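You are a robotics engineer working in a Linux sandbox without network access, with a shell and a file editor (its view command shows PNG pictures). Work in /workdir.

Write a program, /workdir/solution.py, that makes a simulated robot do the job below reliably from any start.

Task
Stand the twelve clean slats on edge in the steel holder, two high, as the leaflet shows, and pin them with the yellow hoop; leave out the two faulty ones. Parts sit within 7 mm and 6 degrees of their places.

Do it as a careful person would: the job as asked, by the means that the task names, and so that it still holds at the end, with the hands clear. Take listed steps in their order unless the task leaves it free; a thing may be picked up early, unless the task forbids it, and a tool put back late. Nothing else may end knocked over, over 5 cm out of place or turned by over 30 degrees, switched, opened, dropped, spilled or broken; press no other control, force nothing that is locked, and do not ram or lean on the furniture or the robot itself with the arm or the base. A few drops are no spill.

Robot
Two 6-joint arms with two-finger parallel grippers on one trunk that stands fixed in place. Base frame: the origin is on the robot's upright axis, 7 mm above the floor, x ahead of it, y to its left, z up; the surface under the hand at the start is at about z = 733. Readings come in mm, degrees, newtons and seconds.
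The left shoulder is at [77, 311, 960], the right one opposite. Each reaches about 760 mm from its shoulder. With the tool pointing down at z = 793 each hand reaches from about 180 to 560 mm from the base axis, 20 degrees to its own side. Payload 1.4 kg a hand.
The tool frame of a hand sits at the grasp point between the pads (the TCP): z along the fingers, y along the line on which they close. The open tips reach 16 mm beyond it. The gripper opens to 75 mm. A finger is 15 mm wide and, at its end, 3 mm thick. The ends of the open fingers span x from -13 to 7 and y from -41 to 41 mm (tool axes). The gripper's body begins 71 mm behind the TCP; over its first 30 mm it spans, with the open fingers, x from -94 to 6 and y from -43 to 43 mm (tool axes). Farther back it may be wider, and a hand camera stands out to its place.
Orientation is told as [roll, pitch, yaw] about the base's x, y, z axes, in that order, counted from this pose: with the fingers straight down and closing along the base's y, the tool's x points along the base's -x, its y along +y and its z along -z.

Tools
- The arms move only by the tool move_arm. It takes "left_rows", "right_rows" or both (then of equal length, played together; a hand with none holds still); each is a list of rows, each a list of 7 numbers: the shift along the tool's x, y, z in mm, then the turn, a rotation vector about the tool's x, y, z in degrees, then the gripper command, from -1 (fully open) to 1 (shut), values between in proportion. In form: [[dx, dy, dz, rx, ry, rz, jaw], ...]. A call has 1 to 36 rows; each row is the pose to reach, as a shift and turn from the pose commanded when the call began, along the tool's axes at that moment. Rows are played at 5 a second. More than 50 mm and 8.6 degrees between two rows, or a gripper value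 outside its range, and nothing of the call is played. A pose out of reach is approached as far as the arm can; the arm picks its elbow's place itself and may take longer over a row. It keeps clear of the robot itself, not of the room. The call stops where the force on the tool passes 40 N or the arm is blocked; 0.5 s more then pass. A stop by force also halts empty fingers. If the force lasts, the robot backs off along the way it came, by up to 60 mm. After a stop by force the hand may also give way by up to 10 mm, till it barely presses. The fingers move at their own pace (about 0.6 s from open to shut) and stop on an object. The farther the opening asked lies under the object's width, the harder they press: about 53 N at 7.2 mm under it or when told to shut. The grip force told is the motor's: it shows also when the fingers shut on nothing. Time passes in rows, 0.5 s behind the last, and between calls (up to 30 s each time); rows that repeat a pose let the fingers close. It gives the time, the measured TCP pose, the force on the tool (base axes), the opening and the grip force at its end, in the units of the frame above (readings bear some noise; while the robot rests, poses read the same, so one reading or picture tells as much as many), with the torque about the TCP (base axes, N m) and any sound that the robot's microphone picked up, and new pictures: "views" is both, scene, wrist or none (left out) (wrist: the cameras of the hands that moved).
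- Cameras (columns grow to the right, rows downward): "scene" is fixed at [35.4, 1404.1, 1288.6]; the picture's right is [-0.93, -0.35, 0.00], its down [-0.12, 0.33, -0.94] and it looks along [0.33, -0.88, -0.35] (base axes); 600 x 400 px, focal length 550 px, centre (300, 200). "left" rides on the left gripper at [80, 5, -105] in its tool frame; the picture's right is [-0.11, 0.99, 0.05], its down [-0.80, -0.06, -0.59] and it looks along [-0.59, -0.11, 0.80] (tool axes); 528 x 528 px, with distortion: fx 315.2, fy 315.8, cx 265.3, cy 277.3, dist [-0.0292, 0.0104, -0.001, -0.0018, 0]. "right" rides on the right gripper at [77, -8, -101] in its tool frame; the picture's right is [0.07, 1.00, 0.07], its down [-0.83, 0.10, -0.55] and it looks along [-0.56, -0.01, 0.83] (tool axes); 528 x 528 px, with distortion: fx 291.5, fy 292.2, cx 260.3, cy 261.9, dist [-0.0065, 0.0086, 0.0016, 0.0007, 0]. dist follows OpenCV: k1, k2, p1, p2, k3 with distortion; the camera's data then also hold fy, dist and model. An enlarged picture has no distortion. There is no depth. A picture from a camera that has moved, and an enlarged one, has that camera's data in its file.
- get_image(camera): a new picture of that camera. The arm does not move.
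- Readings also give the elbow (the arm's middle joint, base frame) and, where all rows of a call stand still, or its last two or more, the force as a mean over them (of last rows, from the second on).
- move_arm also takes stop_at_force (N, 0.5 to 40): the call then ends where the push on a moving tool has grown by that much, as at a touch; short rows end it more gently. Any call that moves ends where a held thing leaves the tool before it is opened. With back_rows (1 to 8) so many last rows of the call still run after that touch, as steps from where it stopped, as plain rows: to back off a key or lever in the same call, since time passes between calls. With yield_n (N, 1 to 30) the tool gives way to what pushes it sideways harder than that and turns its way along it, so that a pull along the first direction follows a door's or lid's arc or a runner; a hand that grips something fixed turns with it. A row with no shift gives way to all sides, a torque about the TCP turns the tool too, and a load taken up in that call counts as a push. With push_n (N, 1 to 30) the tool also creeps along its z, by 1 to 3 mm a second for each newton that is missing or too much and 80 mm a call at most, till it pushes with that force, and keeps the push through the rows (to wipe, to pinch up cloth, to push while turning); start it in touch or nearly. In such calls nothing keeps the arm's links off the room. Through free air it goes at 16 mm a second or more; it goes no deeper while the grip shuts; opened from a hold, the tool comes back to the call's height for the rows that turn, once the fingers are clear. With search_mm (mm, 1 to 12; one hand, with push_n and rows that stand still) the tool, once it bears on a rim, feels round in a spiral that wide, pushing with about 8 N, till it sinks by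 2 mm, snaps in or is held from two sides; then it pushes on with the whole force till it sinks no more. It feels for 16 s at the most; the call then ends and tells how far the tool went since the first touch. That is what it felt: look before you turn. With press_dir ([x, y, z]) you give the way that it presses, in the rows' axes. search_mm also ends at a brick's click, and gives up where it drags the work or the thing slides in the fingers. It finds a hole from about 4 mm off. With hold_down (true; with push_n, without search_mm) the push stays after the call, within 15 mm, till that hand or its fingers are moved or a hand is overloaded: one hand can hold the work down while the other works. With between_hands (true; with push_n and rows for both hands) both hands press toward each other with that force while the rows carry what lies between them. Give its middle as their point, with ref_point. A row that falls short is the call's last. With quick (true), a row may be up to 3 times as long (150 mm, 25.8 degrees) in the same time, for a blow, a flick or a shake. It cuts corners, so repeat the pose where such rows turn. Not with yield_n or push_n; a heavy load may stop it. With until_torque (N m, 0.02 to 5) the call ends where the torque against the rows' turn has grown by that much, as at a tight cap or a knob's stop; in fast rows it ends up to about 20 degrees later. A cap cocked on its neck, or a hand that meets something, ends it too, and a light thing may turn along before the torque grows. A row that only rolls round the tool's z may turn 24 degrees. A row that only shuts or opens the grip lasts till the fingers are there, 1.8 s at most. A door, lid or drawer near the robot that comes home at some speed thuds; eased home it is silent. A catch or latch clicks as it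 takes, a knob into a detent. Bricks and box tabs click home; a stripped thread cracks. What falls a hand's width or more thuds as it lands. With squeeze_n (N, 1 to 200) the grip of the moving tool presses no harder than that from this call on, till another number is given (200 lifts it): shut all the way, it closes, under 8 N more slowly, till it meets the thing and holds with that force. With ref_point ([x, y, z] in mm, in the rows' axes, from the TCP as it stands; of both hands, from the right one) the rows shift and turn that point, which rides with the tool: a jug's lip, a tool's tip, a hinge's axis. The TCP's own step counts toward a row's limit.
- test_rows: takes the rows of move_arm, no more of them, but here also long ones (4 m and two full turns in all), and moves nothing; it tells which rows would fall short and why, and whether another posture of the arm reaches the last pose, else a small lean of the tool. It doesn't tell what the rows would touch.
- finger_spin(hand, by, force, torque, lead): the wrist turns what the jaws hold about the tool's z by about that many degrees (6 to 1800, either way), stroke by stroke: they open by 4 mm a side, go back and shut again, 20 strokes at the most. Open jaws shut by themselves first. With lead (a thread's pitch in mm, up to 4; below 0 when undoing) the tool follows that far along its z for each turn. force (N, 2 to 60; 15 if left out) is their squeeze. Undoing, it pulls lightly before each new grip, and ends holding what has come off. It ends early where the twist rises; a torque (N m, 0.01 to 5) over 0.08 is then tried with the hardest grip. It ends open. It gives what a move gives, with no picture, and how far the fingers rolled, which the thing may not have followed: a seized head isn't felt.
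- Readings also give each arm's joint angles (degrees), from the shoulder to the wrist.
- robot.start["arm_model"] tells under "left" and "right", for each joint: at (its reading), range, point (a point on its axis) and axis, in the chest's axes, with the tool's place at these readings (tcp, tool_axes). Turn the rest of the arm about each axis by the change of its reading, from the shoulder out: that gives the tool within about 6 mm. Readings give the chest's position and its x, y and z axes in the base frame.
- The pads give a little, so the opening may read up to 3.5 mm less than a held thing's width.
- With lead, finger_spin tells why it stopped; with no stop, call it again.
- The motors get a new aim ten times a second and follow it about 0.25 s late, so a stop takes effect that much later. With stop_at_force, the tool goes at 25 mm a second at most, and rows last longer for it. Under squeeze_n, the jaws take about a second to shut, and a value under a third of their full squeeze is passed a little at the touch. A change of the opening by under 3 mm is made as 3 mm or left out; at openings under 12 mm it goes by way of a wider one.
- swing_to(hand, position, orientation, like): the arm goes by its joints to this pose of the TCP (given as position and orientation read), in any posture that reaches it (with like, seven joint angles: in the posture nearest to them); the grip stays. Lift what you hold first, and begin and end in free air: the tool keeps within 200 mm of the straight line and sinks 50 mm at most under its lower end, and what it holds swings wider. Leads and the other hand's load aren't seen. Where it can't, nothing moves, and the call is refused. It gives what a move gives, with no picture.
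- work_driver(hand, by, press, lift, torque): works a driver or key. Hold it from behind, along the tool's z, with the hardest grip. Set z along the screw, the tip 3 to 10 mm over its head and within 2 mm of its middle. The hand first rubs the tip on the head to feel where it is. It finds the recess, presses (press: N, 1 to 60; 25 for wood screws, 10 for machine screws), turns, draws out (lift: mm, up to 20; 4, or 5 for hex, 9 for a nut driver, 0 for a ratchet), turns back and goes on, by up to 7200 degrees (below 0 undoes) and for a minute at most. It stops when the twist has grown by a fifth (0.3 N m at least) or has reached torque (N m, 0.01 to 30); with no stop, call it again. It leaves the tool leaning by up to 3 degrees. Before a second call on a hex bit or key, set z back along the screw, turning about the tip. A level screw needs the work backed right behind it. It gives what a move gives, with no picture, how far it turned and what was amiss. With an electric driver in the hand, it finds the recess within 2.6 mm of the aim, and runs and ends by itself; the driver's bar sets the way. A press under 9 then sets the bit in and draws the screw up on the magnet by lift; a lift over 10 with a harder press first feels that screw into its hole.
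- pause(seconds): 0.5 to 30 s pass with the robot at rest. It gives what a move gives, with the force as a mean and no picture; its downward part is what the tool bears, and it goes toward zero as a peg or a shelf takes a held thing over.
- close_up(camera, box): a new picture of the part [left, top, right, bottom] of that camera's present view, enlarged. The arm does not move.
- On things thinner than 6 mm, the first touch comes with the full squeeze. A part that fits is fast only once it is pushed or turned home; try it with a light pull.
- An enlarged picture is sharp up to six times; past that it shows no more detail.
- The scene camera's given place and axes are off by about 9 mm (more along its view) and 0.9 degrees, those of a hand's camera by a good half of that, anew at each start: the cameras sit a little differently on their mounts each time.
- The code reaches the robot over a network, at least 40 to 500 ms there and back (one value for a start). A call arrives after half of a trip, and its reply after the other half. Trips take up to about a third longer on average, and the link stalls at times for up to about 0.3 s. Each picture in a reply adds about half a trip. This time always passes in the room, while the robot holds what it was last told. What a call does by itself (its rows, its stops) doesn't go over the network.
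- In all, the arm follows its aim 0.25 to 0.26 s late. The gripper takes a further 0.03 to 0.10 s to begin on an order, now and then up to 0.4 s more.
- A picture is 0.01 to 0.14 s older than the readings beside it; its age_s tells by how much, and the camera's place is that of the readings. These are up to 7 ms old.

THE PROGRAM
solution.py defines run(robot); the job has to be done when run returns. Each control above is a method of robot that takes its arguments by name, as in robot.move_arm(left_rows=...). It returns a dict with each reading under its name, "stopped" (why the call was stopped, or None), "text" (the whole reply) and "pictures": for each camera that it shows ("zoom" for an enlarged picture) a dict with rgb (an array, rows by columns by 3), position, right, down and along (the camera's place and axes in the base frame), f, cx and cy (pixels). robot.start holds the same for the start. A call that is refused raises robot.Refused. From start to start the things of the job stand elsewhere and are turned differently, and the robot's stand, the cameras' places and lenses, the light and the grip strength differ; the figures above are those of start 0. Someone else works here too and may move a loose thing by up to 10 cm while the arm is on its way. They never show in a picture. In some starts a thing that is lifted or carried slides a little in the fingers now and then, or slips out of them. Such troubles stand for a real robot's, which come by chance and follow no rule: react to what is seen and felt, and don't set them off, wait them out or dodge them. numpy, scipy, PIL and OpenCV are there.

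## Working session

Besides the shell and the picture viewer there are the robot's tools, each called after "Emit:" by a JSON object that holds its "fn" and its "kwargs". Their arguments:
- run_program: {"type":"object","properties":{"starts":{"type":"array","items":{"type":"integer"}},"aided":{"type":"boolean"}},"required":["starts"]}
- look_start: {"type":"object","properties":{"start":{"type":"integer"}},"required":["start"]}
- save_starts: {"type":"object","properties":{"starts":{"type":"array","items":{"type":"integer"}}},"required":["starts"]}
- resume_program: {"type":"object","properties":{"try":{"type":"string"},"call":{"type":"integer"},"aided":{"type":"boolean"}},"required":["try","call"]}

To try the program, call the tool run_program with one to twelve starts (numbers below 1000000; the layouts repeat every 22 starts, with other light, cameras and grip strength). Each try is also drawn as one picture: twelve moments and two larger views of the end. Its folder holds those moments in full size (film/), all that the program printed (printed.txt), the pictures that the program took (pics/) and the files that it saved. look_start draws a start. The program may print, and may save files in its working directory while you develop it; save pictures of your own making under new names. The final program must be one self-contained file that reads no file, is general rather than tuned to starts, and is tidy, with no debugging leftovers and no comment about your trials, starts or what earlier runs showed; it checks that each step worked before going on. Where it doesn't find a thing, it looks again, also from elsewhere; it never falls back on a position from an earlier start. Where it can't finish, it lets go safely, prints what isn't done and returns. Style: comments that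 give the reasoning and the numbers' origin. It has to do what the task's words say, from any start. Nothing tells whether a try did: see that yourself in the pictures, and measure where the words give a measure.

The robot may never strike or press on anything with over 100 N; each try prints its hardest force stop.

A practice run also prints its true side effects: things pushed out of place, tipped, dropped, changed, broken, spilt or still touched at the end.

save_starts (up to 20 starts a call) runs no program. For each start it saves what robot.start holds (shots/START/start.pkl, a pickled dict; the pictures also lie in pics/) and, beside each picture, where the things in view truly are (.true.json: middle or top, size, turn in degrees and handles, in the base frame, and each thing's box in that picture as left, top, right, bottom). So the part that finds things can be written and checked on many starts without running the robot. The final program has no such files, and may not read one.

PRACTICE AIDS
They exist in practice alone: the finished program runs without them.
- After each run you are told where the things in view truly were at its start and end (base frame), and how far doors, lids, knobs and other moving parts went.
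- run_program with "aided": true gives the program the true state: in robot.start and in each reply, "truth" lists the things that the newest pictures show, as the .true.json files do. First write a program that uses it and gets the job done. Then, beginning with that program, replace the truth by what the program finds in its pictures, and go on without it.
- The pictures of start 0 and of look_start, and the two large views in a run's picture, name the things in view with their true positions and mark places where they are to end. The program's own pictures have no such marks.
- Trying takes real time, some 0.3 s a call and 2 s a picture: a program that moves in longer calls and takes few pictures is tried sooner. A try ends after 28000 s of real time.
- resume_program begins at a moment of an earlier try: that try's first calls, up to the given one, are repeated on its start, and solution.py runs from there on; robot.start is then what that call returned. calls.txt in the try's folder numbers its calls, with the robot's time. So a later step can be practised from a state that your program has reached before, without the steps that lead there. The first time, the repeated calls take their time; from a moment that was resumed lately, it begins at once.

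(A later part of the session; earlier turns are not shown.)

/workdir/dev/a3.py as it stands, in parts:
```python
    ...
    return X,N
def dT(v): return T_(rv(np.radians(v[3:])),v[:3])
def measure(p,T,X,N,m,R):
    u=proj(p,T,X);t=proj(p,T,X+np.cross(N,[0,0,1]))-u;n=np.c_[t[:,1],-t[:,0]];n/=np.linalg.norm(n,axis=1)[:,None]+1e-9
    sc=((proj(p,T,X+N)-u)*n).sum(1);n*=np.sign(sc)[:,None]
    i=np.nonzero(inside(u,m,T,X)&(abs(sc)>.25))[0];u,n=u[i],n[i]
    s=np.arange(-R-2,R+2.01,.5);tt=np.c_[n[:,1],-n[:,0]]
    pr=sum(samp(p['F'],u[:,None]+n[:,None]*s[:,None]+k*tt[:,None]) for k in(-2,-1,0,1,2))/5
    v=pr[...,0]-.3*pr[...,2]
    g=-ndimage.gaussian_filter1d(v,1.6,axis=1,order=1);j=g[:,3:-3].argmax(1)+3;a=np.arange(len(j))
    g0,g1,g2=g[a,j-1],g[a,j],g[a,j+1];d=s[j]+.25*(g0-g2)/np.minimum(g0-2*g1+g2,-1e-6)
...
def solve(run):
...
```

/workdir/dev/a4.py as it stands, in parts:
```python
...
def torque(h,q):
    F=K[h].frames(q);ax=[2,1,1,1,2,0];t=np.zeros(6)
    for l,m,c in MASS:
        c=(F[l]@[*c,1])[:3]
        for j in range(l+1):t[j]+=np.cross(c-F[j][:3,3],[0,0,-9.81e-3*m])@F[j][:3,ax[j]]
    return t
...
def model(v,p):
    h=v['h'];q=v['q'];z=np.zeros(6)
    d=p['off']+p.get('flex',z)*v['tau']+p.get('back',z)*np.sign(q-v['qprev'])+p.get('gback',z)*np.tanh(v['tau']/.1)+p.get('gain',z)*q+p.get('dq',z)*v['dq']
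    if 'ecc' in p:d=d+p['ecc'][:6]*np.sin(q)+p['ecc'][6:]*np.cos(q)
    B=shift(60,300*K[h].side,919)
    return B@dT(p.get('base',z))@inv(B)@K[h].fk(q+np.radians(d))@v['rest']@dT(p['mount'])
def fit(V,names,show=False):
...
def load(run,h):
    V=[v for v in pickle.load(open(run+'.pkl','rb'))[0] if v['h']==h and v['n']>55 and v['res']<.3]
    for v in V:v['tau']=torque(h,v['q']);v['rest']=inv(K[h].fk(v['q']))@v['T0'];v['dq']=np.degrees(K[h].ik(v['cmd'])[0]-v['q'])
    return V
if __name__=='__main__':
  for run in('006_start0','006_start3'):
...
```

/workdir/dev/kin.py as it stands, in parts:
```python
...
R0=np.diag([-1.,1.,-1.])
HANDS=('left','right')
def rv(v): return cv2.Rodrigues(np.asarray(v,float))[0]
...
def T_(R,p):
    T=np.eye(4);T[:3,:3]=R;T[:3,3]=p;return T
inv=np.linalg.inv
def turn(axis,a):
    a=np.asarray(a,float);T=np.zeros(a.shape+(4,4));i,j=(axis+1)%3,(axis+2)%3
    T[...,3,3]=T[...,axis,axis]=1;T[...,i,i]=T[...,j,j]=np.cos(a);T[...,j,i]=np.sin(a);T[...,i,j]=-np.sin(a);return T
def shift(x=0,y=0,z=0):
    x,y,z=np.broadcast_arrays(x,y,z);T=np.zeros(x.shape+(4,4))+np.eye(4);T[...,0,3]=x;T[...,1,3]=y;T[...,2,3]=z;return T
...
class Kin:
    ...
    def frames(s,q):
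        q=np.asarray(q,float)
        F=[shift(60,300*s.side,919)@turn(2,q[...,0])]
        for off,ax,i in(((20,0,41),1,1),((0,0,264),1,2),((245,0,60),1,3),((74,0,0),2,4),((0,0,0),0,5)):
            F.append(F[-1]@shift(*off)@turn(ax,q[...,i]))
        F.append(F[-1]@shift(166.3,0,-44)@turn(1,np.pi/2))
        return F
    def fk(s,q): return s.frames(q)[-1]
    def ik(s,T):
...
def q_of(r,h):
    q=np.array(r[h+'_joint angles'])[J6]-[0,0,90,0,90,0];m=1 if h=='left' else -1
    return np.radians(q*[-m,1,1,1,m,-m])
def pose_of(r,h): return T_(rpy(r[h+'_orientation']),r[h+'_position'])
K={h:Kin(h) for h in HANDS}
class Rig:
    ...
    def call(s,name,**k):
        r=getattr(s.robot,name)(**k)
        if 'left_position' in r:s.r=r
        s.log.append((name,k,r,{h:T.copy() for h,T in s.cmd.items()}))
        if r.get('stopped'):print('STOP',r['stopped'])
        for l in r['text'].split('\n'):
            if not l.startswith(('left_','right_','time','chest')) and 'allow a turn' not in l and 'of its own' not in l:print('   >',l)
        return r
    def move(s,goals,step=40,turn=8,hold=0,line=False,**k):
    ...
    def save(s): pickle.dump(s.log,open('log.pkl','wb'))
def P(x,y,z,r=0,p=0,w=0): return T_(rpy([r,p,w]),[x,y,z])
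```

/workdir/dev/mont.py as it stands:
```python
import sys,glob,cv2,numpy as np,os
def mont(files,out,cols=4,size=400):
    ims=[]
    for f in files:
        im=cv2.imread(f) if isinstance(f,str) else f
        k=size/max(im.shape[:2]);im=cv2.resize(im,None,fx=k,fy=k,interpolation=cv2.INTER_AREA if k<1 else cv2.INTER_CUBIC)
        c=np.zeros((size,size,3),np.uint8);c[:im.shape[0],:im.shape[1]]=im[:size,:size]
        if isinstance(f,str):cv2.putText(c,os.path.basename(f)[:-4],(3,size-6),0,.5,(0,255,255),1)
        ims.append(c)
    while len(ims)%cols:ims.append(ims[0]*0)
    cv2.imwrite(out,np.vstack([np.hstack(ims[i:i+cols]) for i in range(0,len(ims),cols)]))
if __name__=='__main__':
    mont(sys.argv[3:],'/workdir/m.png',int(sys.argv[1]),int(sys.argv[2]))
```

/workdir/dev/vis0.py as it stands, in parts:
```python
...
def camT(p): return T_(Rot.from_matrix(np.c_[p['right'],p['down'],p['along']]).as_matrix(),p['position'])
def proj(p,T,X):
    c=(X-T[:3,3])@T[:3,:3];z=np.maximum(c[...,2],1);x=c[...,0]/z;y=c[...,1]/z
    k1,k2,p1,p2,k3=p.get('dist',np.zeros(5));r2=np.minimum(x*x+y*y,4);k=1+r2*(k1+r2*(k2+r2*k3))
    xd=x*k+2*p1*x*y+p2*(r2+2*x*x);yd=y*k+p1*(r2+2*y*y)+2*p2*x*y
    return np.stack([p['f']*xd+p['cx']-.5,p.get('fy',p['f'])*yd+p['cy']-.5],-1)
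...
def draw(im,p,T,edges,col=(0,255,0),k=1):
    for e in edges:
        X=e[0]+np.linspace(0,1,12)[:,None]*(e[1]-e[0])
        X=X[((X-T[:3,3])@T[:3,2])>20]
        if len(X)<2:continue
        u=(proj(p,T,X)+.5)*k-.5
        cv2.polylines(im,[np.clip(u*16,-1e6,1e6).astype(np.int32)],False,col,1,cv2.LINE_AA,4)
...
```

```bash
cd /workdir/dev; cat > a6.py <<'E'
from a4 import *
ims=[];out=[]
for run in('006_start0','006_start3','006_start4','006_start21'):
    L=pickle.load(open(f'../runs/{run}/log.pkl','rb'))
    for h in HANDS:
        V=load(run,h)
        p,e=fit(V,['off','mount','flex','back','gback','base'])
        E=[e for e in L[1:] if h in e[2].get('pictures',{})][26:]
        M=np.mean([inv(v['tool'])@v['T0'] for v in V],0)@dT(p['mount'])
        out.append((run,h,p,M,[(e[2]['pictures'][h],e[2][h+'_opening']) for e in E],np.array([v['p']['rgb'] for v in V]).mean(0).astype('u1')))
        pic=E[2][2]['pictures'][h];im=(255*(out[-1][-1][...,::-1]/255)**.6).astype('u1').copy()
        draw(im,pic,M,[np.array([[x,s*37.5,z] for x,z in pp]) for s in(-1,1) for pp in([(0,16),(0,-71)],[(-7,0),(7,0)],[(6,-71),(-94,-71)])])
        ims.append(im)
pickle.dump(out,open('mounts.pkl','wb'))
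mont(ims,'../m.png',4,480)
E
python3 a6.py >/dev/null
```

```text
(no output)
```

View /workdir/m.png

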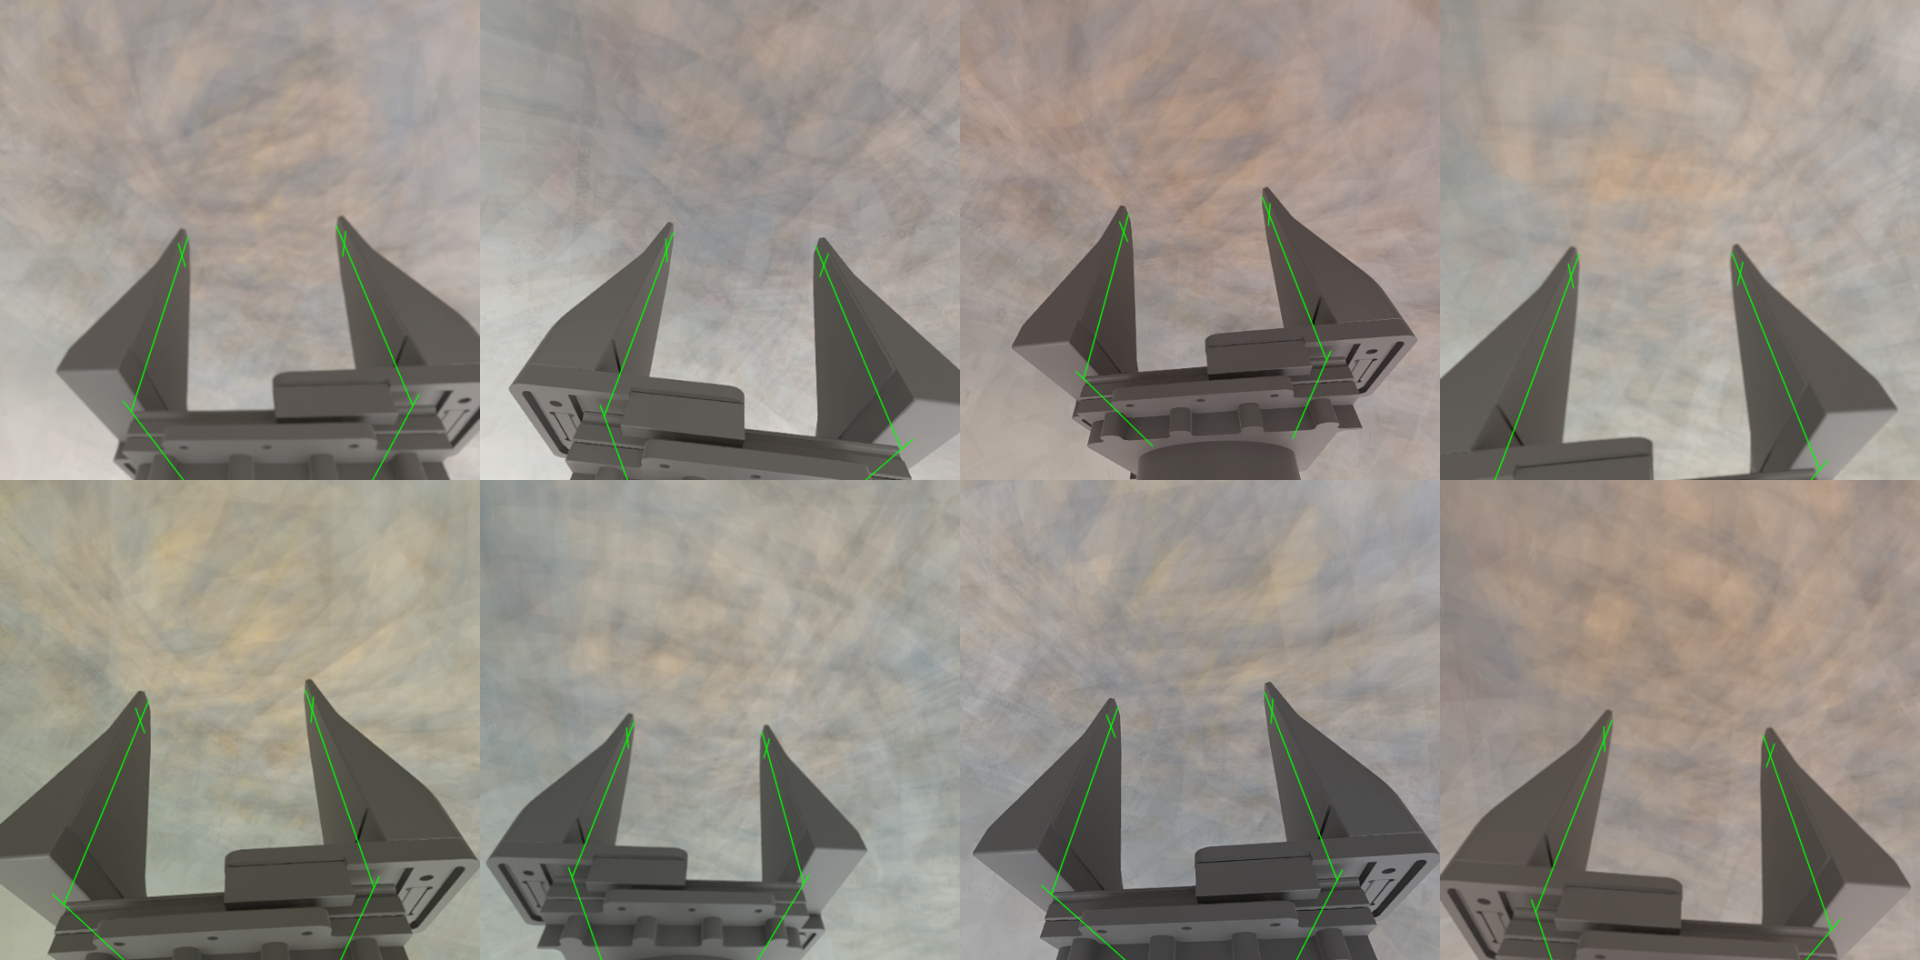

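```bash
cd /workdir; cat > dev/e3.py <<'E'
def zoom(g,cam,p,X,half):
    c=np.array(X)-p['position'];z=c@p['along'];u=p['cx']+p['f']*(c@p['right'])/z;v=p['cy']+p['f']*(c@p['down'])/z;h=half*p['f']/z
    H,W=p['rgb'].shape[:2];u=np.clip(u,h,W-h);v=np.clip(v,h,H-h)
    return g.call('close_up',camera=cam,box=[int(u-h),int(v-h),int(u+h),int(v+h)])
def run(robot):
    g=Rig(robot);sc=robot.start['pictures']['scene']
    X=np.array([330,600,950.]);d=sc['position']-X;d/=np.linalg.norm(d);z=np.array([0,0,-1.]);z-=d*(d@z);z/=np.linalg.norm(z)
    for R,j in((np.c_[np.cross(d,z),d,z],.5),(np.c_[d,np.cross(z,d),z],.5),(np.c_[d,np.cross(z,d),z],-1),(np.c_[d,np.cross(z,d),z],1)):
        T=T_(R,X);g.jaw['left']=j;g.move({'left':T},hold=3)
        zoom(g,'scene',sc,(T@[0,0,-95,1])[:3],130)
    g.jaw['left']=-1
    for h,a,X,half in[('left',(380,250,950,-25,0,0),(430,100,790),150),('left',(300,130,930,0,-20,-20),(430,100,790),150),('left',(420,200,900,0,-20,-90),(440,128,790),110),('left',(260,400,1000),None,0),
            ('right',(380,-60,950,0,-5,0),(430,10,760),140),('right',(400,-60,900,0,-15,80),(430,10,760),140),('right',(330,-80,860,0,-25,40),(430,10,770),130),('right',(330,20,900,0,-20,-9),(430,10,760),130)]:
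        r=g.move({h:P(*a)},hold=2,views='wrist')
        if X:zoom(g,h,r['pictures'][h],X,half)
    g.save()
E
cat dev/kin.py dev/e3.py > solution.py
```

```text
(no output)
```

Emit:
{"fn": "run_program", "kwargs": {"starts": [0], "aided": true}}

```text
start 0: the program ran to its end; ended at 34 s after 23 calls; force stops 0; side effects: none; picture: runs/007_start0/film.png
truly, at the start (base frame, mm): clean slat middle [461.0, 176.0, 742.0], turned -7.0 degrees; clean slat middle [492.0, 266.0, 742.0], turned 3.0 degrees; clean slat middle [518.0, 409.0, 742.0], turned -7.0 degrees; clean slat middle [572.0, 521.0, 742.0], turned 2.0 degrees; clean slat middle [533.0, 618.0, 742.0], turned 1.0 degrees; clean slat middle [414.0, -125.0, 742.0], turned -5.0 degrees; clean slat middle [357.0, -212.0, 742.0], turned 7.0 degrees; clean slat middle [356.0, -304.0, 742.0], turned -3.0 degrees; clean slat middle [390.0, -490.0, 742.0], turned -24.0 degrees; clean slat middle [319.0, -574.0, 742.0], turned -15.0 degrees; clean slat middle [697.0, 283.0, 742.0], turned -93.0 degrees; clean slat middle [631.0, -150.0, 742.0], turned 79.0 degrees; yellow keeper hoop middle [444.0, 128.0, 816.0], turned -99.0 degrees; blue-grey slat middle [474.0, 351.0, 742.0], turned -8.0 degrees; knot-ridden slat middle [382.0, -380.0, 742.0], turned -9.0 degrees
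truly, at the end (base frame, mm): clean slat middle [461.0, 176.0, 742.0], turned -7.0 degrees; clean slat middle [492.0, 266.0, 742.0], turned 3.0 degrees; clean slat middle [518.0, 409.0, 742.0], turned -7.0 degrees; clean slat middle [572.0, 521.0, 742.0], turned 2.0 degrees; clean slat middle [533.0, 618.0, 742.0], turned 1.0 degrees; clean slat middle [414.0, -125.0, 742.0], turned -5.0 degrees; clean slat middle [357.0, -212.0, 742.0], turned 7.0 degrees; clean slat middle [356.0, -304.0, 742.0], turned -3.0 degrees; clean slat middle [390.0, -490.0, 742.0], turned -24.0 degrees; clean slat middle [319.0, -574.0, 742.0], turned -15.0 degrees; clean slat middle [697.0, 283.0, 742.0], turned -93.0 degrees; clean slat middle [631.0, -150.0, 742.0], turned 79.0 degrees; yellow keeper hoop middle [444.0, 128.0, 816.0], turned -99.0 degrees; blue-grey slat middle [474.0, 351.0, 742.0], turned -8.0 degrees; knot-ridden slat middle [382.0, -380.0, 742.0], turned -9.0 degrees
```

```bash
cd /workdir/dev; cat > a7.py <<'E'
from a4 import *
import glob
L=pickle.load(open(sorted(glob.glob('../runs/*_start0'))[-1]+'/log.pkl','rb'))
PM={m[1]:m[2] for m in pickle.load(open('mounts.pkl','rb'))[:2]}
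def true_tool(i,h):
    q=q_of(L[i][2],h);j=i-1
    while 'left_position' not in L[j][2]:j-=1
    v=dict(h=h,q=q,qprev=q_of(L[j][2],h),tau=torque(h,q),dq=0*q,rest=np.eye(4))
    return model(v,PM[h])@inv(dT(PM[h]['mount'])),K[h].fk(q)
if __name__=='__main__':
  ims=[]
  for n,i in enumerate((1,3,5)):
    T,_=true_tool(i,'left');p=L[i+1][2]['pictures']['zoom'];k=2.4
    a,z=np.meshgrid(np.arange(-130,130,1/k),np.arange(-220,45,1/k))
    X=np.stack([a,0*a,z] if n==0 else [0*a,a,z],-1)@T[:3,:3].T+T[:3,3]
    u=proj(p,camT(p),X).astype('f4');im=cv2.remap((255*(p['rgb'][...,::-1]/255)**.6).astype('u1'),u[...,0],u[...,1],cv2.INTER_CUBIC)
    o=im.copy()
    for t in range(-120,121,20):cv2.line(o,(int((t+130)*k),0),(int((t+130)*k),999),(0,255,255));cv2.putText(im,str(t),(int((t+130)*k)-10,10),0,.35,(0,0,255))
    for t in range(-200,41,20):cv2.line(o,(0,int((t+220)*k)),(999,int((t+220)*k)),(0,255,255));cv2.putText(im,str(t),(0,int((t+220)*k)),0,.35,(0,0,255))
    ims.append(cv2.addWeighted(im,.8,o,.2,0))
  cv2.imwrite('../m.png',np.hstack(ims))
E
python3 a7.py
```

```text
(no output)
```

View /workdir/m.png

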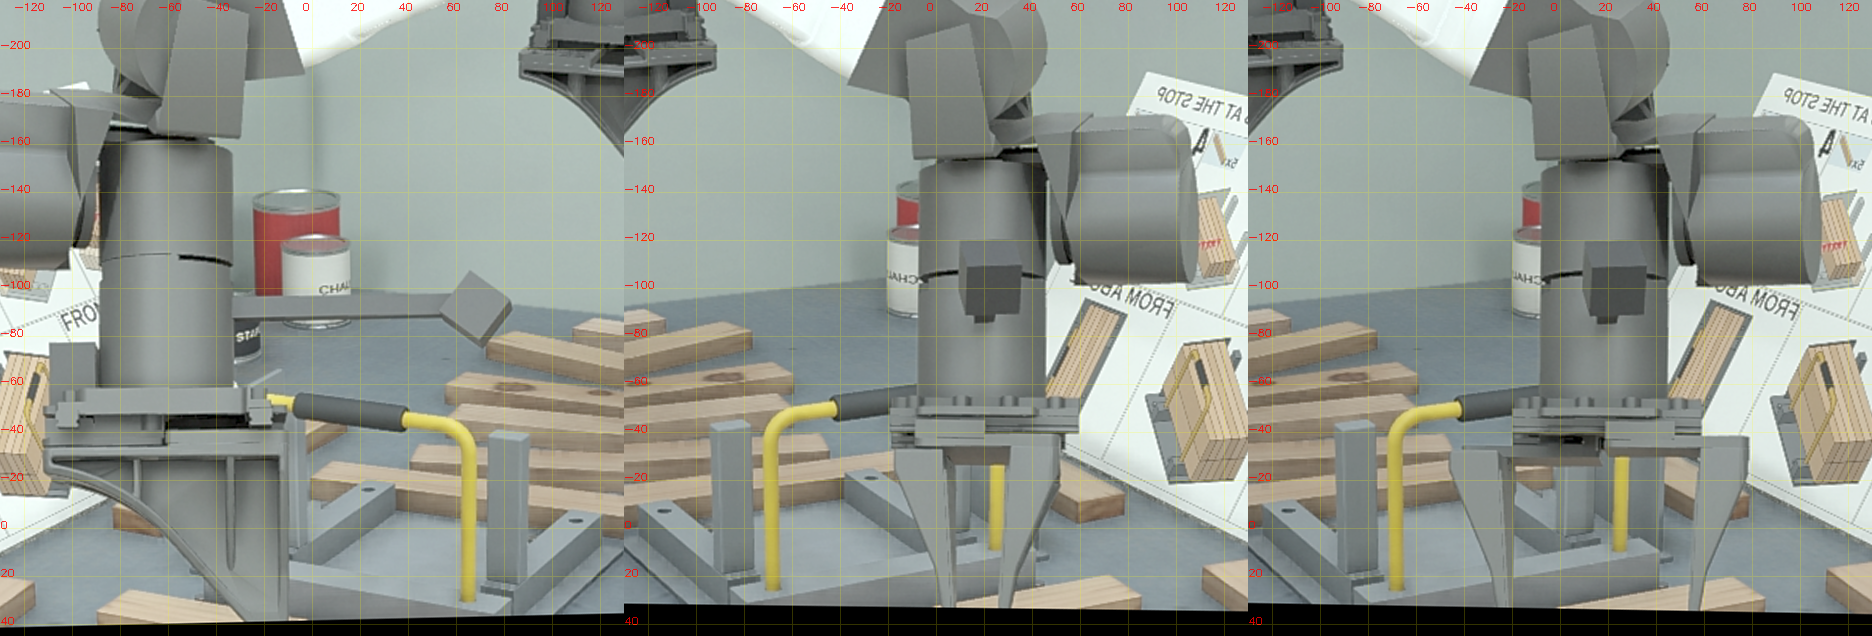

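```bash
cd /workdir/dev; cat > a8.py <<'E'
from a7 import *
Z=[]
for i,e in enumerate(L):
    if e[0]=='close_up' and e[1]['camera']!='scene':
        h=e[1]['camera'];T,Tn=true_tool(i-1,h);p=e[2]['pictures']['zoom']
        Z.append((p,T@inv(Tn)@camT(p)@dT(PM[h]['mount'])))
if __name__=='__main__':
    mont([(255*(p['rgb'][...,::-1]/255)**.7).astype('u1') for p,T in [Z[i] for i in(0,1,3,4,5,6)]],'../m.png',3,528)
E
python3 a8.py
```

```text
(no output)
```

View /workdir/m.png

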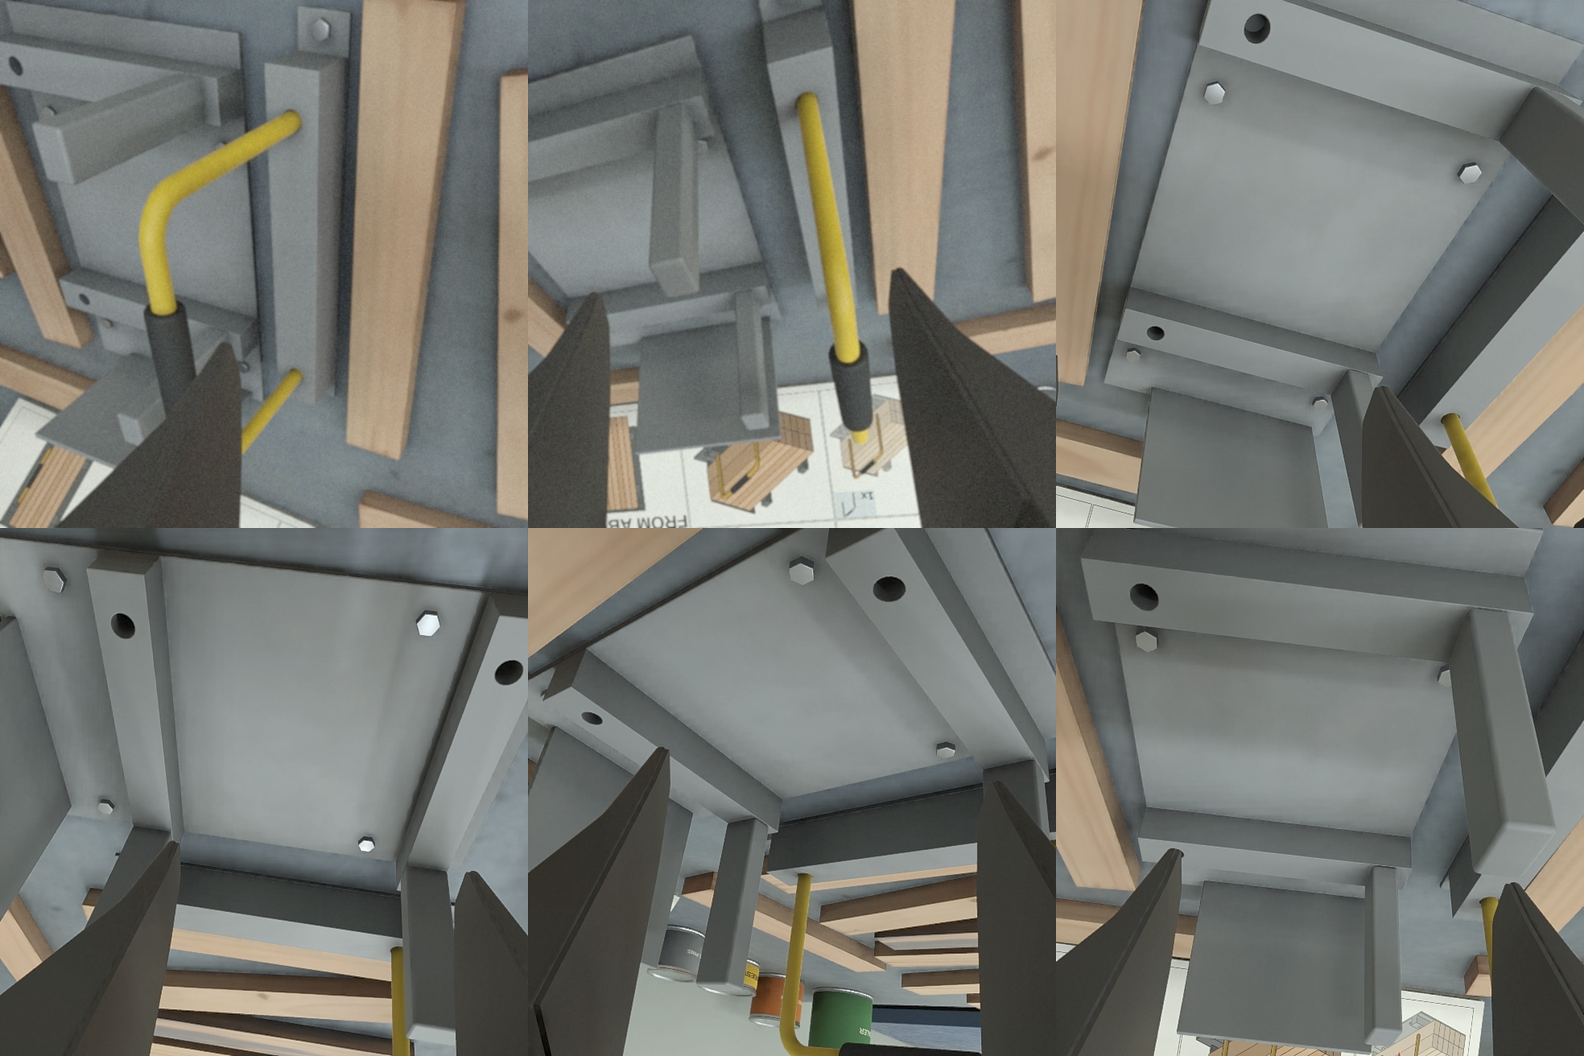

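```bash
cd /workdir/dev; cat > a9.py <<'E'
from a8 import *
V,S,Ls,Wd,zt=pickle.load(open('006_start0.pkl','rb'));k=Ls/300;z0=zt-19*k
def ray(u,v):
    p,T=Z[[0,1,3,4,5,6][u//528+3*(v//528)]];d=T[:3,:3]@[(u%528-p['cx'])/p['f'],(v%528-p['cy'])/p['f'],1];return T[:3,3],d/np.linalg.norm(d)
def tri(*U):
    R=[ray(*u) for u in U];A=[np.eye(3)-np.outer(d,d) for o,d in R];X=np.linalg.solve(sum(A),sum(a@o for a,(o,d) in zip(A,R)))
    return X,max(np.linalg.norm(a@(X-o)) for a,(o,d) in zip(A,R))
Q=dict(nh=[(16,66),(1257,28),(509,671),(889,588),(1144,596)],fh=[(84,298),(1155,333),(123,625),(592,718)],stop_tr=[(637,449),(1177,1031),(36,435),(1134,521)],stop_br=[(1151,388),(552,727)],stop_bl=[(1311,428),(70,806),(692,812)],
post_nr=[(1504,829),(35,123),(651,262)],post_nl=[(1555,829),(688,256)],post_fr=[(1475,875),(48,181)],post_bnr=[(1534,87),(448,872),(1468,608)],post_bfr=[(1498,140),(401,866),(983,769)],plate_nl=[(238,32),(693,35)],plate_fr=[(1104,383),(543,694)],fb_fr=[(87,568),(547,690),(1113,338)],fb_nr=[(147,573),(572,684),(1124,309)],fb_nl=[(1383,377),(1410,867),(779,830)],
bl_nr=[(265,60),(771,63)],bl_nl=[(318,68),(834,46)],leg_n=[(291,123),(806,102)],leg_f=[(295,376),(1450,420),(805,876)],sl=[(164,312),(848,357)])
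a,b=tri(*Q['nh'])[0],tri(*Q['fh'])[0];yaw=np.arctan2(*(b-a)[1::-1]);H=T_(rv([0,0,yaw]),[*(a+b)[:2]/2,z0])
if __name__=='__main__':
  print(np.degrees(yaw),H[:3,3],k)
  for n,U in Q.items():
    X,e=tri(*U);print(n,((inv(H)@[*X,1])[:3]/k).round(1),round(e,1))
E
python3 a9.py
```

```text
-8.62734932610475 [416.52 -59.91 733.25] 0.9566666666666667
nh [-84.9   0.   29.9] 0.3
fh [84.9  0.  30.7] 1.1
stop_tr [153.7  13.6 120.6] 2.6
stop_br [152.3  12.5   7.5] 0.7
stop_bl [153.9 140.    4.3] 0.6
post_nr [-96.9 124.5 134.7] 1.5
post_nl [-94.5 140.  132.2] 0.1
post_fr [-73.  124.3 136.1] 0.0
post_bnr [-97.2 123.4  31.8] 0.3
post_bfr [-71.5 126.5  28.2] 1.6
plate_nl [-116.1  149.1    8.3] 0.1
plate_fr [146.9 -13.8   6. ] 11.6
fb_fr [100.4 -21.8  24.4] 2.6
fb_nr [ 72.6 -22.4  30.2] 1.1
fb_nl [ 72.8 148.   29.4] 0.8
bl_nr [-113.   185.6   43.8] 0.2
bl_nl [-113.   214.2   43.9] 0.3
leg_n [-85.5 198.2  41. ] 0.3
leg_f [ 83.8 198.6  41.6] 0.5
sl [-39.5 198.6 160.9] 0.5
```

```bash
cd /workdir/dev; cat > lay.py <<'E'
from kin import *
import json
def layout(s):
    T={}
    for c in ['scene','left','right']:
        for t in json.load(open(f'/workdir/shots/{s}/pics/000_{c}.true.json'))['things']:T[(t['name'],tuple(t['centre']))]=t
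    T=list(T.values());sl=[t for t in T if 'slat' in t['name']];hp=[t for t in T if 'hoop' in t['name']][0];k=sl[0]['size'][0]/300
    H=T_(rv([0,0,np.radians(hp['yaw']+90)]),[*hp['centre'][:2],sl[0]['centre'][2]-9.5*k])@shift(0,-199*k,0)
    return H,k,sl
E
cat > f1.py <<'E'
from lay import *
D=T_(R0,[0,0,0]);rad=np.radians
th=np.arange(0,61,5)
for s in range(22):
    H,k,sl=layout(s);o=[]
    for h in HANDS:
      for lam in(0,11):
        ok=np.ones(len(th),bool)
        for y in(114,10):
            for z in(75,175):
                ok&=K[h].ik(H@shift(-70,y*k,z*k)@turn(0,rad(lam))@turn(1,-rad(th))@D)[1]>6
        o.append(int(th[ok][0]) if ok.any() else -1)
    pk=[]
    for t in sl:
        if 'clean' not in t['name']:continue
        best=99
        for h in HANDS:
          for fl in(0,180):
            for x in(-70,0):
              ok=K[h].ik(T_(rv([0,0,rad(t['yaw']+fl)]),t['centre'])@shift(x,0,40)@turn(1,-rad(th))@D)[1]>6
              if ok.any():best=min(best,int(th[ok][0]))
        pk.append(best)
    bk=[]
    for t in sl:
        if abs(abs(t['yaw'])-90)<40:
            u=np.array([np.cos(rad(t['yaw'])),np.sin(rad(t['yaw']))]);u*=np.sign(u[1]*t['centre'][1])
            bk.append([int(min(np.linalg.norm(t['centre'][:2]+u*x-[60,y]) for y in(300,-300))) for x in(-130,0,130)])
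    print(s,H[:2,3].round(),o,pk,bk)
E
python3 f1.py
```

```text
0 [414. -60.] [0, 10, 5, 0] [0, 0, 0, 5, 10, 0, 0, 0, 0, 0, 99, 45] [[647, 637, 653], [657, 590, 546]]
1 [458.   0.] [0, 15, 25, 10] [0, 0, 0, 0, 15, 0, 0, 0, 0, 0, 99, 99] [[675, 662, 674], [685, 646, 631]]
2 [429. -38.] [5, 25, 5, 0] [0, 0, 0, 0, 0, 0, 0, 0, 0, 50, 99, 99] [[613, 565, 544], [685, 665, 671]]
3 [500. -86.] [25, 40, 15, 5] [0, 0, 0, 0, 0, 0, 0, 0, 0, 0, 99, 99] [[669, 665, 687], [682, 680, 664]]
4 [485. -66.] [20, 30, 15, 5] [0, 0, 0, 0, 15, 0, 0, 0, 0, 0, 99, 99] [[686, 685, 708], [666, 649, 658]]
5 [469.   0.] [5, 15, 30, 20] [0, 0, 0, 0, 15, 0, 0, 0, 0, 0, 99, 99] [[632, 618, 631], [678, 652, 652]]
6 [483. 106.] [0, 5, 55, 40] [0, 0, 0, 0, 5, 0, 0, 0, 0, 25, 99, 99] [[632, 649, 690], [709, 728, 768]]
7 [ 457. -140.] [30, 40, 0, 0] [0, 0, 0, 0, 0, 0, 0, 0, 25, 0, 99, 99] [[664, 647, 617], [634, 626, 644]]
8 [479.  -6.] [10, 20, 25, 15] [0, 0, 0, 0, 40, 0, 0, 0, 0, 40, 99, 99] [[648, 688, 748], [691, 684, 701]]
9 [461.   6.] [0, 15, 20, 10] [0, 0, 0, 0, 0, 0, 0, 0, 0, 20, 99, 99] [[580, 578, 604], [645, 662, 703]]
10 [ 422. -108.] [10, 25, 0, 0] [0, 0, 0, 0, 0, 0, 0, 0, 0, 0, 50, 99] [[579, 656, 747], [610, 588, 595]]
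11 [432. -42.] [5, 20, 15, 0] [0, 0, 0, 0, 0, 0, 0, 0, 0, 5, 99, 99] [[627, 612, 625], [705, 687, 693]]
12 [480.  -1.] [10, 25, 20, 10] [0, 0, 0, 0, 0, 0, 0, 0, 0, 20, 99, 99] [[550, 538, 558], [678, 678, 701]]
13 [ 467. -152.] [30, 40, 5, 0] [0, 0, 0, 0, 10, 0, 0, 0, 0, 0, 99, 99] [[693, 692, 715], [655, 624, 619]]
14 [ 405. -140.] [15, 25, 0, 0] [0, 0, 0, 0, 0, 0, 0, 0, 0, 0, 99, 0] [[652, 652, 676], [497, 524, 580]]
15 [492. -66.] [20, 35, 15, 10] [0, 0, 0, 0, 20, 0, 0, 0, 0, 0, 99, 99] [[657, 652, 672], [682, 668, 678]]
16 [492. -43.] [15, 30, 15, 10] [0, 0, 0, 0, 0, 0, 0, 0, 0, 25, 99, 99] [[622, 632, 667], [689, 715, 713]]
17 [421. -82.] [10, 20, 10, 0] [0, 0, 0, 5, 5, 0, 0, 0, 0, 0, 99, 99] [[643, 648, 679], [610, 575, 567]]
18 [493. -73.] [20, 30, 20, 10] [0, 0, 0, 0, 25, 0, 0, 0, 0, 0, 99, 99] [[720, 698, 700], [693, 655, 641]]
19 [441. -15.] [0, 15, 20, 5] [0, 0, 0, 0, 30, 0, 0, 0, 0, 0, 99, 99] [[614, 600, 613], [735, 696, 679]]
20 [424.  89.] [0, 0, 45, 30] [0, 0, 0, 0, 99, 0, 0, 0, 0, 0, 99, 99] [[718, 685, 676], [739, 711, 706]]
21 [429. -99.] [15, 30, 5, 0] [0, 0, 0, 0, 0, 0, 0, 0, 0, 0, 99, 99] [[630, 602, 601], [594, 581, 597]]
```

```bash
cd /workdir; python3 - <<'E'
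import pickle
M=pickle.load(open('dev/mounts.pkl','rb'))[:2]
open('dev/cal0.py','w').write('CAL='+repr({m[1]:{k:[round(float(x),3) for x in m[2][k]] for k in('off','base')} for m in M})+'''
def dT(v): return T_(rv(np.radians(v[3:])),v[:3])
def qfor(h,T):
    B=shift(60,300*K[h].side,919);q,m=K[h].ik(inv(B@dT(CAL[h]['base'])@inv(B))@T)
    return q-np.radians(CAL[h]['off'])-np.radians([0,.3,.2,.4,0,0])
def true(h,r):
    B=shift(60,300*K[h].side,919);q=K[h].ik(pose_of(r,h))[0]
    return B@dT(CAL[h]['base'])@inv(B)@K[h].fk(q+np.radians(CAL[h]['off'])+np.radians([0,.3,.2,.4,0,0]))
''')
E
cat > dev/e4.py <<'E'
def run(robot):
    np.set_printoptions(precision=2,suppress=True,linewidth=200)
    g=Rig(robot);h='right';k=K[h]
    g.move({h:P(420,-200,900,10,-25,0)},hold=2)
    q0=k.ik(g.cmd[h])[0]
    for d in list(np.arange(.2,1.5,.2))+list(np.arange(1.0,-1.1,-.2)):
        r=g.move({h:k.fk(q0+np.radians(d))},hold=0)
        print(round(d,1),np.degrees(k.ik(pose_of(r,h))[0]-q0),r[h+'_wrist_force'])
    for t in(.5,2,4):
        r=g.call('pause',seconds=t);print('pause',np.degrees(k.ik(pose_of(r,h))[0]-q0),r[h+'_wrist_force'])
    def go(h,T,tag='',**kw):
        r=g.move({h:K[h].fk(qfor(h,T))},**kw);print(tag,T[:3,3],true(h,r)[:3,3]-T[:3,3],r[h+'_wrist_force'],r[h+'_opening']);return r
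    def show(n):
        r=g.call('get_image',camera='scene');print([(t['centre'],t['yaw'],t['tilt']) for t in r['truth'] if t['centre'][0]>580])
    h='left';g.jaw[h]=1
    tip=shift(0,0,-16)
    R=T_(np.eye(3),[0,0,0])@turn(2,np.radians(-12))@turn(1,np.radians(-42))@P(0,0,0,0,0,-90)
    go(h,shift(600,300,900)@R@tip)
    go(h,shift(697,283+110,800)@R@tip)
    for z in(760,750,745,740,735):go(h,shift(703,393,z)@R@tip,'press',line=True,step=10)
    show(0)
    for x in(690,670):go(h,shift(x,393,735)@R@tip,'drag',line=True,step=10)
    go(h,shift(670,453,735)@R@tip,'drag',line=True,step=10)
    go(h,shift(670,453,800)@R@tip,line=True);show(1)
    g.save()
E
cat dev/kin.py dev/cal0.py dev/e4.py > solution.py
```

```text
(no output)
```

Emit:
{"fn": "run_program", "kwargs": {"starts": [0], "aided": true}}

```text
start 0: the program ran to its end; ended at 42 s after 35 calls; force stops 0; side effects: none; picture: runs/008_start0/film.png
truly, at the start (base frame, mm): clean slat middle [461.0, 176.0, 742.0], turned -7.0 degrees; clean slat middle [492.0, 266.0, 742.0], turned 3.0 degrees; clean slat middle [518.0, 409.0, 742.0], turned -7.0 degrees; clean slat middle [572.0, 521.0, 742.0], turned 2.0 degrees; clean slat middle [533.0, 618.0, 742.0], turned 1.0 degrees; clean slat middle [414.0, -125.0, 742.0], turned -5.0 degrees; clean slat middle [357.0, -212.0, 742.0], turned 7.0 degrees; clean slat middle [356.0, -304.0, 742.0], turned -3.0 degrees; clean slat middle [390.0, -490.0, 742.0], turned -24.0 degrees; clean slat middle [319.0, -574.0, 742.0], turned -15.0 degrees; clean slat middle [697.0, 283.0, 742.0], turned -93.0 degrees; clean slat middle [631.0, -150.0, 742.0], turned 79.0 degrees; yellow keeper hoop middle [444.0, 128.0, 816.0], turned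 -99.0 degrees; blue-grey slat middle [474.0, 351.0, 742.0], turned -8.0 degrees; knot-ridden slat middle [382.0, -380.0, 742.0], turned -9.0 degrees
truly, at the end (base frame, mm): clean slat middle [461.0, 176.0, 742.0], turned -7.0 degrees; clean slat middle [492.0, 266.0, 742.0], turned 3.0 degrees; clean slat middle [518.0, 409.0, 742.0], turned -7.0 degrees; clean slat middle [572.0, 521.0, 742.0], turned 2.0 degrees; clean slat middle [533.0, 618.0, 742.0], turned 1.0 degrees; clean slat middle [414.0, -125.0, 742.0], turned -5.0 degrees; clean slat middle [357.0, -212.0, 742.0], turned 7.0 degrees; clean slat middle [356.0, -304.0, 742.0], turned -3.0 degrees; clean slat middle [390.0, -490.0, 742.0], turned -24.0 degrees; clean slat middle [319.0, -574.0, 742.0], turned -15.0 degrees; clean slat middle [694.0, 309.0, 742.0], turned -93.0 degrees; clean slat middle [631.0, -150.0, 742.0], turned 79.0 degrees; yellow keeper hoop middle [444.0, 128.0, 816.0], turned -99.0 degrees; blue-grey slat middle [474.0, 351.0, 742.0], turned -8.0 degrees; knot-ridden slat middle [382.0, -380.0, 742.0], turned -9.0 degrees; end sealer tin middle [897.0, 604.0, 790.0], turned -124.0 degrees
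0.2 [ 0.04  0.16  0.72  0.06 -0.06 -0.07] [3.3, 1.9, 1.3]
0.4 [0.27 0.22 0.67 0.12 0.   0.06] [1.1, -0.6, 1.0]
0.6 [0.1  0.2  0.73 0.16 0.62 0.12] [-0.7, -0.1, 0.1]
0.8 [0.37 0.16 0.86 0.23 0.5  0.48] [2.9, -1.4, 1.4]
1.0 [0.84 0.35 0.88 0.5  0.57 0.58] [-1.1, -0.5, 1.4]
1.2 [0.88 0.64 0.9  0.7  0.93 0.77] [0.0, -1.3, 1.2]
1.4 [1.12 0.87 0.86 1.31 1.03 1.25] [1.6, -1.2, 1.9]
1.0 [0.95 0.83 0.99 1.32 1.04 1.3 ] [-0.5, 0.7, 0.0]
0.8 [0.89 0.81 1.02 1.19 0.94 0.94] [-0.2, -0.3, -0.2]
0.6 [0.84 0.87 1.   1.18 0.91 0.8 ] [-4.4, 1.5, -0.5]
0.4 [0.8  0.86 0.86 0.93 0.57 0.62] [2.0, 1.7, -0.7]
0.2 [0.64 0.78 0.86 0.55 0.26 0.61] [0.4, 1.6, -1.5]
0.0 [0.38 0.66 0.67 0.46 0.19 0.06] [0.3, 0.6, -2.1]
-0.2 [ 0.04  0.53  0.27  0.45 -0.14  0.05] [-0.6, 0.3, -2.2]
-0.4 [-0.15  0.07  0.15 -0.13 -0.28 -0.23] [1.0, 0.9, -0.2]
-0.6 [-0.31 -0.17  0.08 -0.36 -0.51 -0.44] [-3.0, 0.5, -1.5]
-0.8 [-0.8  -0.3  -0.26 -0.42 -0.54 -0.84] [-3.5, 0.0, -2.2]
-1.0 [-0.83 -0.49 -0.4  -0.74 -0.8  -1.01] [0.3, 0.8, -0.8]
pause [-0.81 -0.51 -0.39 -0.72 -0.81 -1.  ] [0.4, 1.0, -1.4]
pause [-0.81 -0.51 -0.39 -0.72 -0.81 -1.  ] [0.3, 0.5, -0.9]
pause [-0.81 -0.51 -0.39 -0.72 -0.81 -1.  ] [0.3, -0.4, -2.6]
 [589.53 302.23 911.89] [1.78 3.49 7.56] [-0.1, -0.9, 2.0] 0.0
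 [686.53 395.23 811.89] [-4.02 -1.9   1.89] [-10.9, -2.7, 0.8] 0.0
press [692.53 395.23 771.89] [-2.49 -0.69  3.17] [-8.8, -1.5, 2.7] 0.0
press [692.53 395.23 761.89] [-0.87 -0.45  4.22] [-1.4, -0.7, 0.9] 0.0
press [692.53 395.23 756.89] [-0.56  0.02  5.43] [-4.2, -1.8, 2.0] 0.0
press [692.53 395.23 751.89] [2.13 0.39 9.96] [-5.5, -0.9, 2.1] 0.0
press [692.53 395.23 746.89] [ 4.81  0.84 14.8 ] [-4.7, -2.1, 2.2] 0.0
   > taken
[([698.0, 283.0, 742.0], -93.0, 0), ([631.0, -150.0, 742.0], 79.0, 0), ([886.0, 265.0, 762.0], -123.0, 0), ([934.0, 393.0, 755.0], -90.0, 0)]
drag [679.53 395.23 746.89] [14.1   1.16 14.99] [7.8, 0.9, -1.3] 0.0
drag [659.53 395.23 746.89] [14.1   1.49 14.99] [6.9, 0.5, -0.8] 0.0
drag [659.53 455.23 746.89] [ 6.88 -3.92 14.42] [-9.8, -4.1, 3.5] 0.0
 [659.53 455.23 811.89] [ -2.49  -3.19 -16.45] [-4.1, -1.4, -0.6] 0.0
   > taken
[([694.0, 309.0, 742.0], -93.0, 0), ([631.0, -150.0, 742.0], 79.0, 0), ([897.0, 604.0, 790.0], -124.0, 0)]
```

```bash
cd /workdir; head -21 $(ls -d runs/*_start0 | tail -1)/printed.txt
```

```text
0.2 [ 0.04  0.16  0.72  0.06 -0.06 -0.07] [3.3, 1.9, 1.3]
0.4 [0.27 0.22 0.67 0.12 0.   0.06] [1.1, -0.6, 1.0]
0.6 [0.1  0.2  0.73 0.16 0.62 0.12] [-0.7, -0.1, 0.1]
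0.8 [0.37 0.16 0.86 0.23 0.5  0.48] [2.9, -1.4, 1.4]
1.0 [0.84 0.35 0.88 0.5  0.57 0.58] [-1.1, -0.5, 1.4]
1.2 [0.88 0.64 0.9  0.7  0.93 0.77] [0.0, -1.3, 1.2]
1.4 [1.12 0.87 0.86 1.31 1.03 1.25] [1.6, -1.2, 1.9]
1.0 [0.95 0.83 0.99 1.32 1.04 1.3 ] [-0.5, 0.7, 0.0]
0.8 [0.89 0.81 1.02 1.19 0.94 0.94] [-0.2, -0.3, -0.2]
0.6 [0.84 0.87 1.   1.18 0.91 0.8 ] [-4.4, 1.5, -0.5]
0.4 [0.8  0.86 0.86 0.93 0.57 0.62] [2.0, 1.7, -0.7]
0.2 [0.64 0.78 0.86 0.55 0.26 0.61] [0.4, 1.6, -1.5]
0.0 [0.38 0.66 0.67 0.46 0.19 0.06] [0.3, 0.6, -2.1]
-0.2 [ 0.04  0.53  0.27  0.45 -0.14  0.05] [-0.6, 0.3, -2.2]
-0.4 [-0.15  0.07  0.15 -0.13 -0.28 -0.23] [1.0, 0.9, -0.2]
-0.6 [-0.31 -0.17  0.08 -0.36 -0.51 -0.44] [-3.0, 0.5, -1.5]
-0.8 [-0.8  -0.3  -0.26 -0.42 -0.54 -0.84] [-3.5, 0.0, -2.2]
-1.0 [-0.83 -0.49 -0.4  -0.74 -0.8  -1.01] [0.3, 0.8, -0.8]
pause [-0.81 -0.51 -0.39 -0.72 -0.81 -1.  ] [0.4, 1.0, -1.4]
pause [-0.81 -0.51 -0.39 -0.72 -0.81 -1.  ] [0.3, 0.5, -0.9]
pause [-0.81 -0.51 -0.39 -0.72 -0.81 -1.  ] [0.3, -0.4, -2.6]
```

```bash
cd /workdir/dev; cat > b1.py <<'E'
from vis0 import *
def jac(h,q):
    F=K[h].frames(q);A=np.array([F[j][:3,a] for j,a in enumerate([2,1,1,1,2,0])]);Pp=np.array([f[:3,3] for f in F[:6]])
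    return np.c_[np.cross(A,F[6][:3,3]-Pp)/1000,A]
for run in('006_start0','006_start3','008_start0'):
  L=pickle.load(open(f'../runs/{run}/log.pkl','rb'))
  for h in HANDS:
    X=[];Y=[]
    for n,k,r,c in L[1:]:
        if h+'_rows' not in k:continue
        q=K[h].ik(pose_of(r,h))[0];X.append(K[h].ik(c[h])[0]-q);Y.append(-jac(h,q)@np.r_[r[h+'_wrist_force'],r[h+'_wrist_torque']])
    X=np.array(X);Y=np.array(Y);kp=(X*Y).sum(0)/(X*X).sum(0)
    print(run,h,'kp',kp.round(0),'res',np.degrees((Y/kp-X).std(0)),'tau',abs(Y).mean(0),'dq',np.degrees(abs(X).mean(0)))
    if run[:3]=='008' and h=='left':print(np.c_[np.degrees(X),Y])
E
python3 b1.py
```

```text
006_start0 left kp [ 13. -25. 111. -92.   3.   0.] res [ 2.45  0.93  0.52  0.57  2.72 46.67] tau [0.44 0.46 1.38 0.93 0.14 0.11] dq [0.29 0.59 0.55 0.3  0.44 0.43]
006_start0 right kp [ 51. -13.  74.  -5.  -7.   3.] res [0.45 1.88 0.64 9.34 1.44 2.14] tau [0.42 0.4  1.08 0.67 0.14 0.1 ] dq [0.3  0.6  0.59 0.37 0.43 0.42]
006_start3 left kp [ 17. -20.  66. -51.  -0.   3.] res [ 1.59  1.27  1.04  1.01 26.37  2.1 ] tau [0.38 0.49 1.28 0.82 0.13 0.1 ] dq [0.32 0.64 0.53 0.38 0.44 0.4 ]
006_start3 right kp [ 45. -13.  96.  -5.  -6.   2.] res [0.45 2.18 0.44 9.48 1.13 3.68] tau [0.41 0.43 1.12 0.7  0.11 0.1 ] dq [0.36 0.57 0.49 0.46 0.49 0.37]
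008_start0 left kp [90. 12. 75. 24. -8. 24.] res [0.22 2.98 0.51 1.71 1.11 0.31] tau [0.41 0.53 1.36 0.86 0.13 0.15] dq [0.18 0.81 0.59 1.05 0.31 0.17]
[[-0.25  0.36  1.14 -1.16 -0.37  0.6   0.4   0.95  0.69  0.23  0.12  0.05]
 [ 0.22  0.98 -1.09 -0.36 -0.35  0.24  0.61 -1.15 -2.91 -1.92  0.17  0.35]
 [ 0.13  0.74 -0.18 -1.25 -0.36  0.11  0.06 -0.03 -1.7  -1.25  0.02  0.23]
 [ 0.13  0.6   0.21 -1.28 -0.37  0.11  0.3   0.15 -0.23 -0.24  0.07  0.04]
 [ 0.08  0.72  0.21 -1.31 -0.3   0.09  0.71  0.29 -0.67 -0.56  0.2   0.12]
 [ 0.08  0.98  0.24 -0.84 -0.31 -0.04 -0.01  0.14 -0.96 -0.73  0.01  0.17]
 [ 0.08  1.33  0.03  0.01 -0.3   0.09  0.87  0.41 -0.64 -0.5   0.23  0.07]
 [ 0.2  -0.09  1.43  2.13 -0.4  -0.02  0.09  0.71  1.88  1.08 -0.07 -0.12]
 [ 0.17  0.01  1.3   2.15 -0.37 -0.03  0.28  0.83  1.89  0.99  0.02 -0.11]
 [ 0.49  1.28 -0.25  0.85  0.14  0.27  1.01  0.14 -1.96 -1.18  0.46  0.17]
 [ 0.17 -1.8   0.47 -0.2   0.2   0.26  0.18 -1.01 -1.49 -0.84  0.12  0.18]]
008_start0 right kp [60. 54. 30. 29. 24.  7.] res [0.27 0.33 1.63 0.92 0.34 0.6 ] tau [0.34 0.47 0.71 0.37 0.16 0.07] dq [0.24 0.42 0.4  0.37 0.21 0.23]
```

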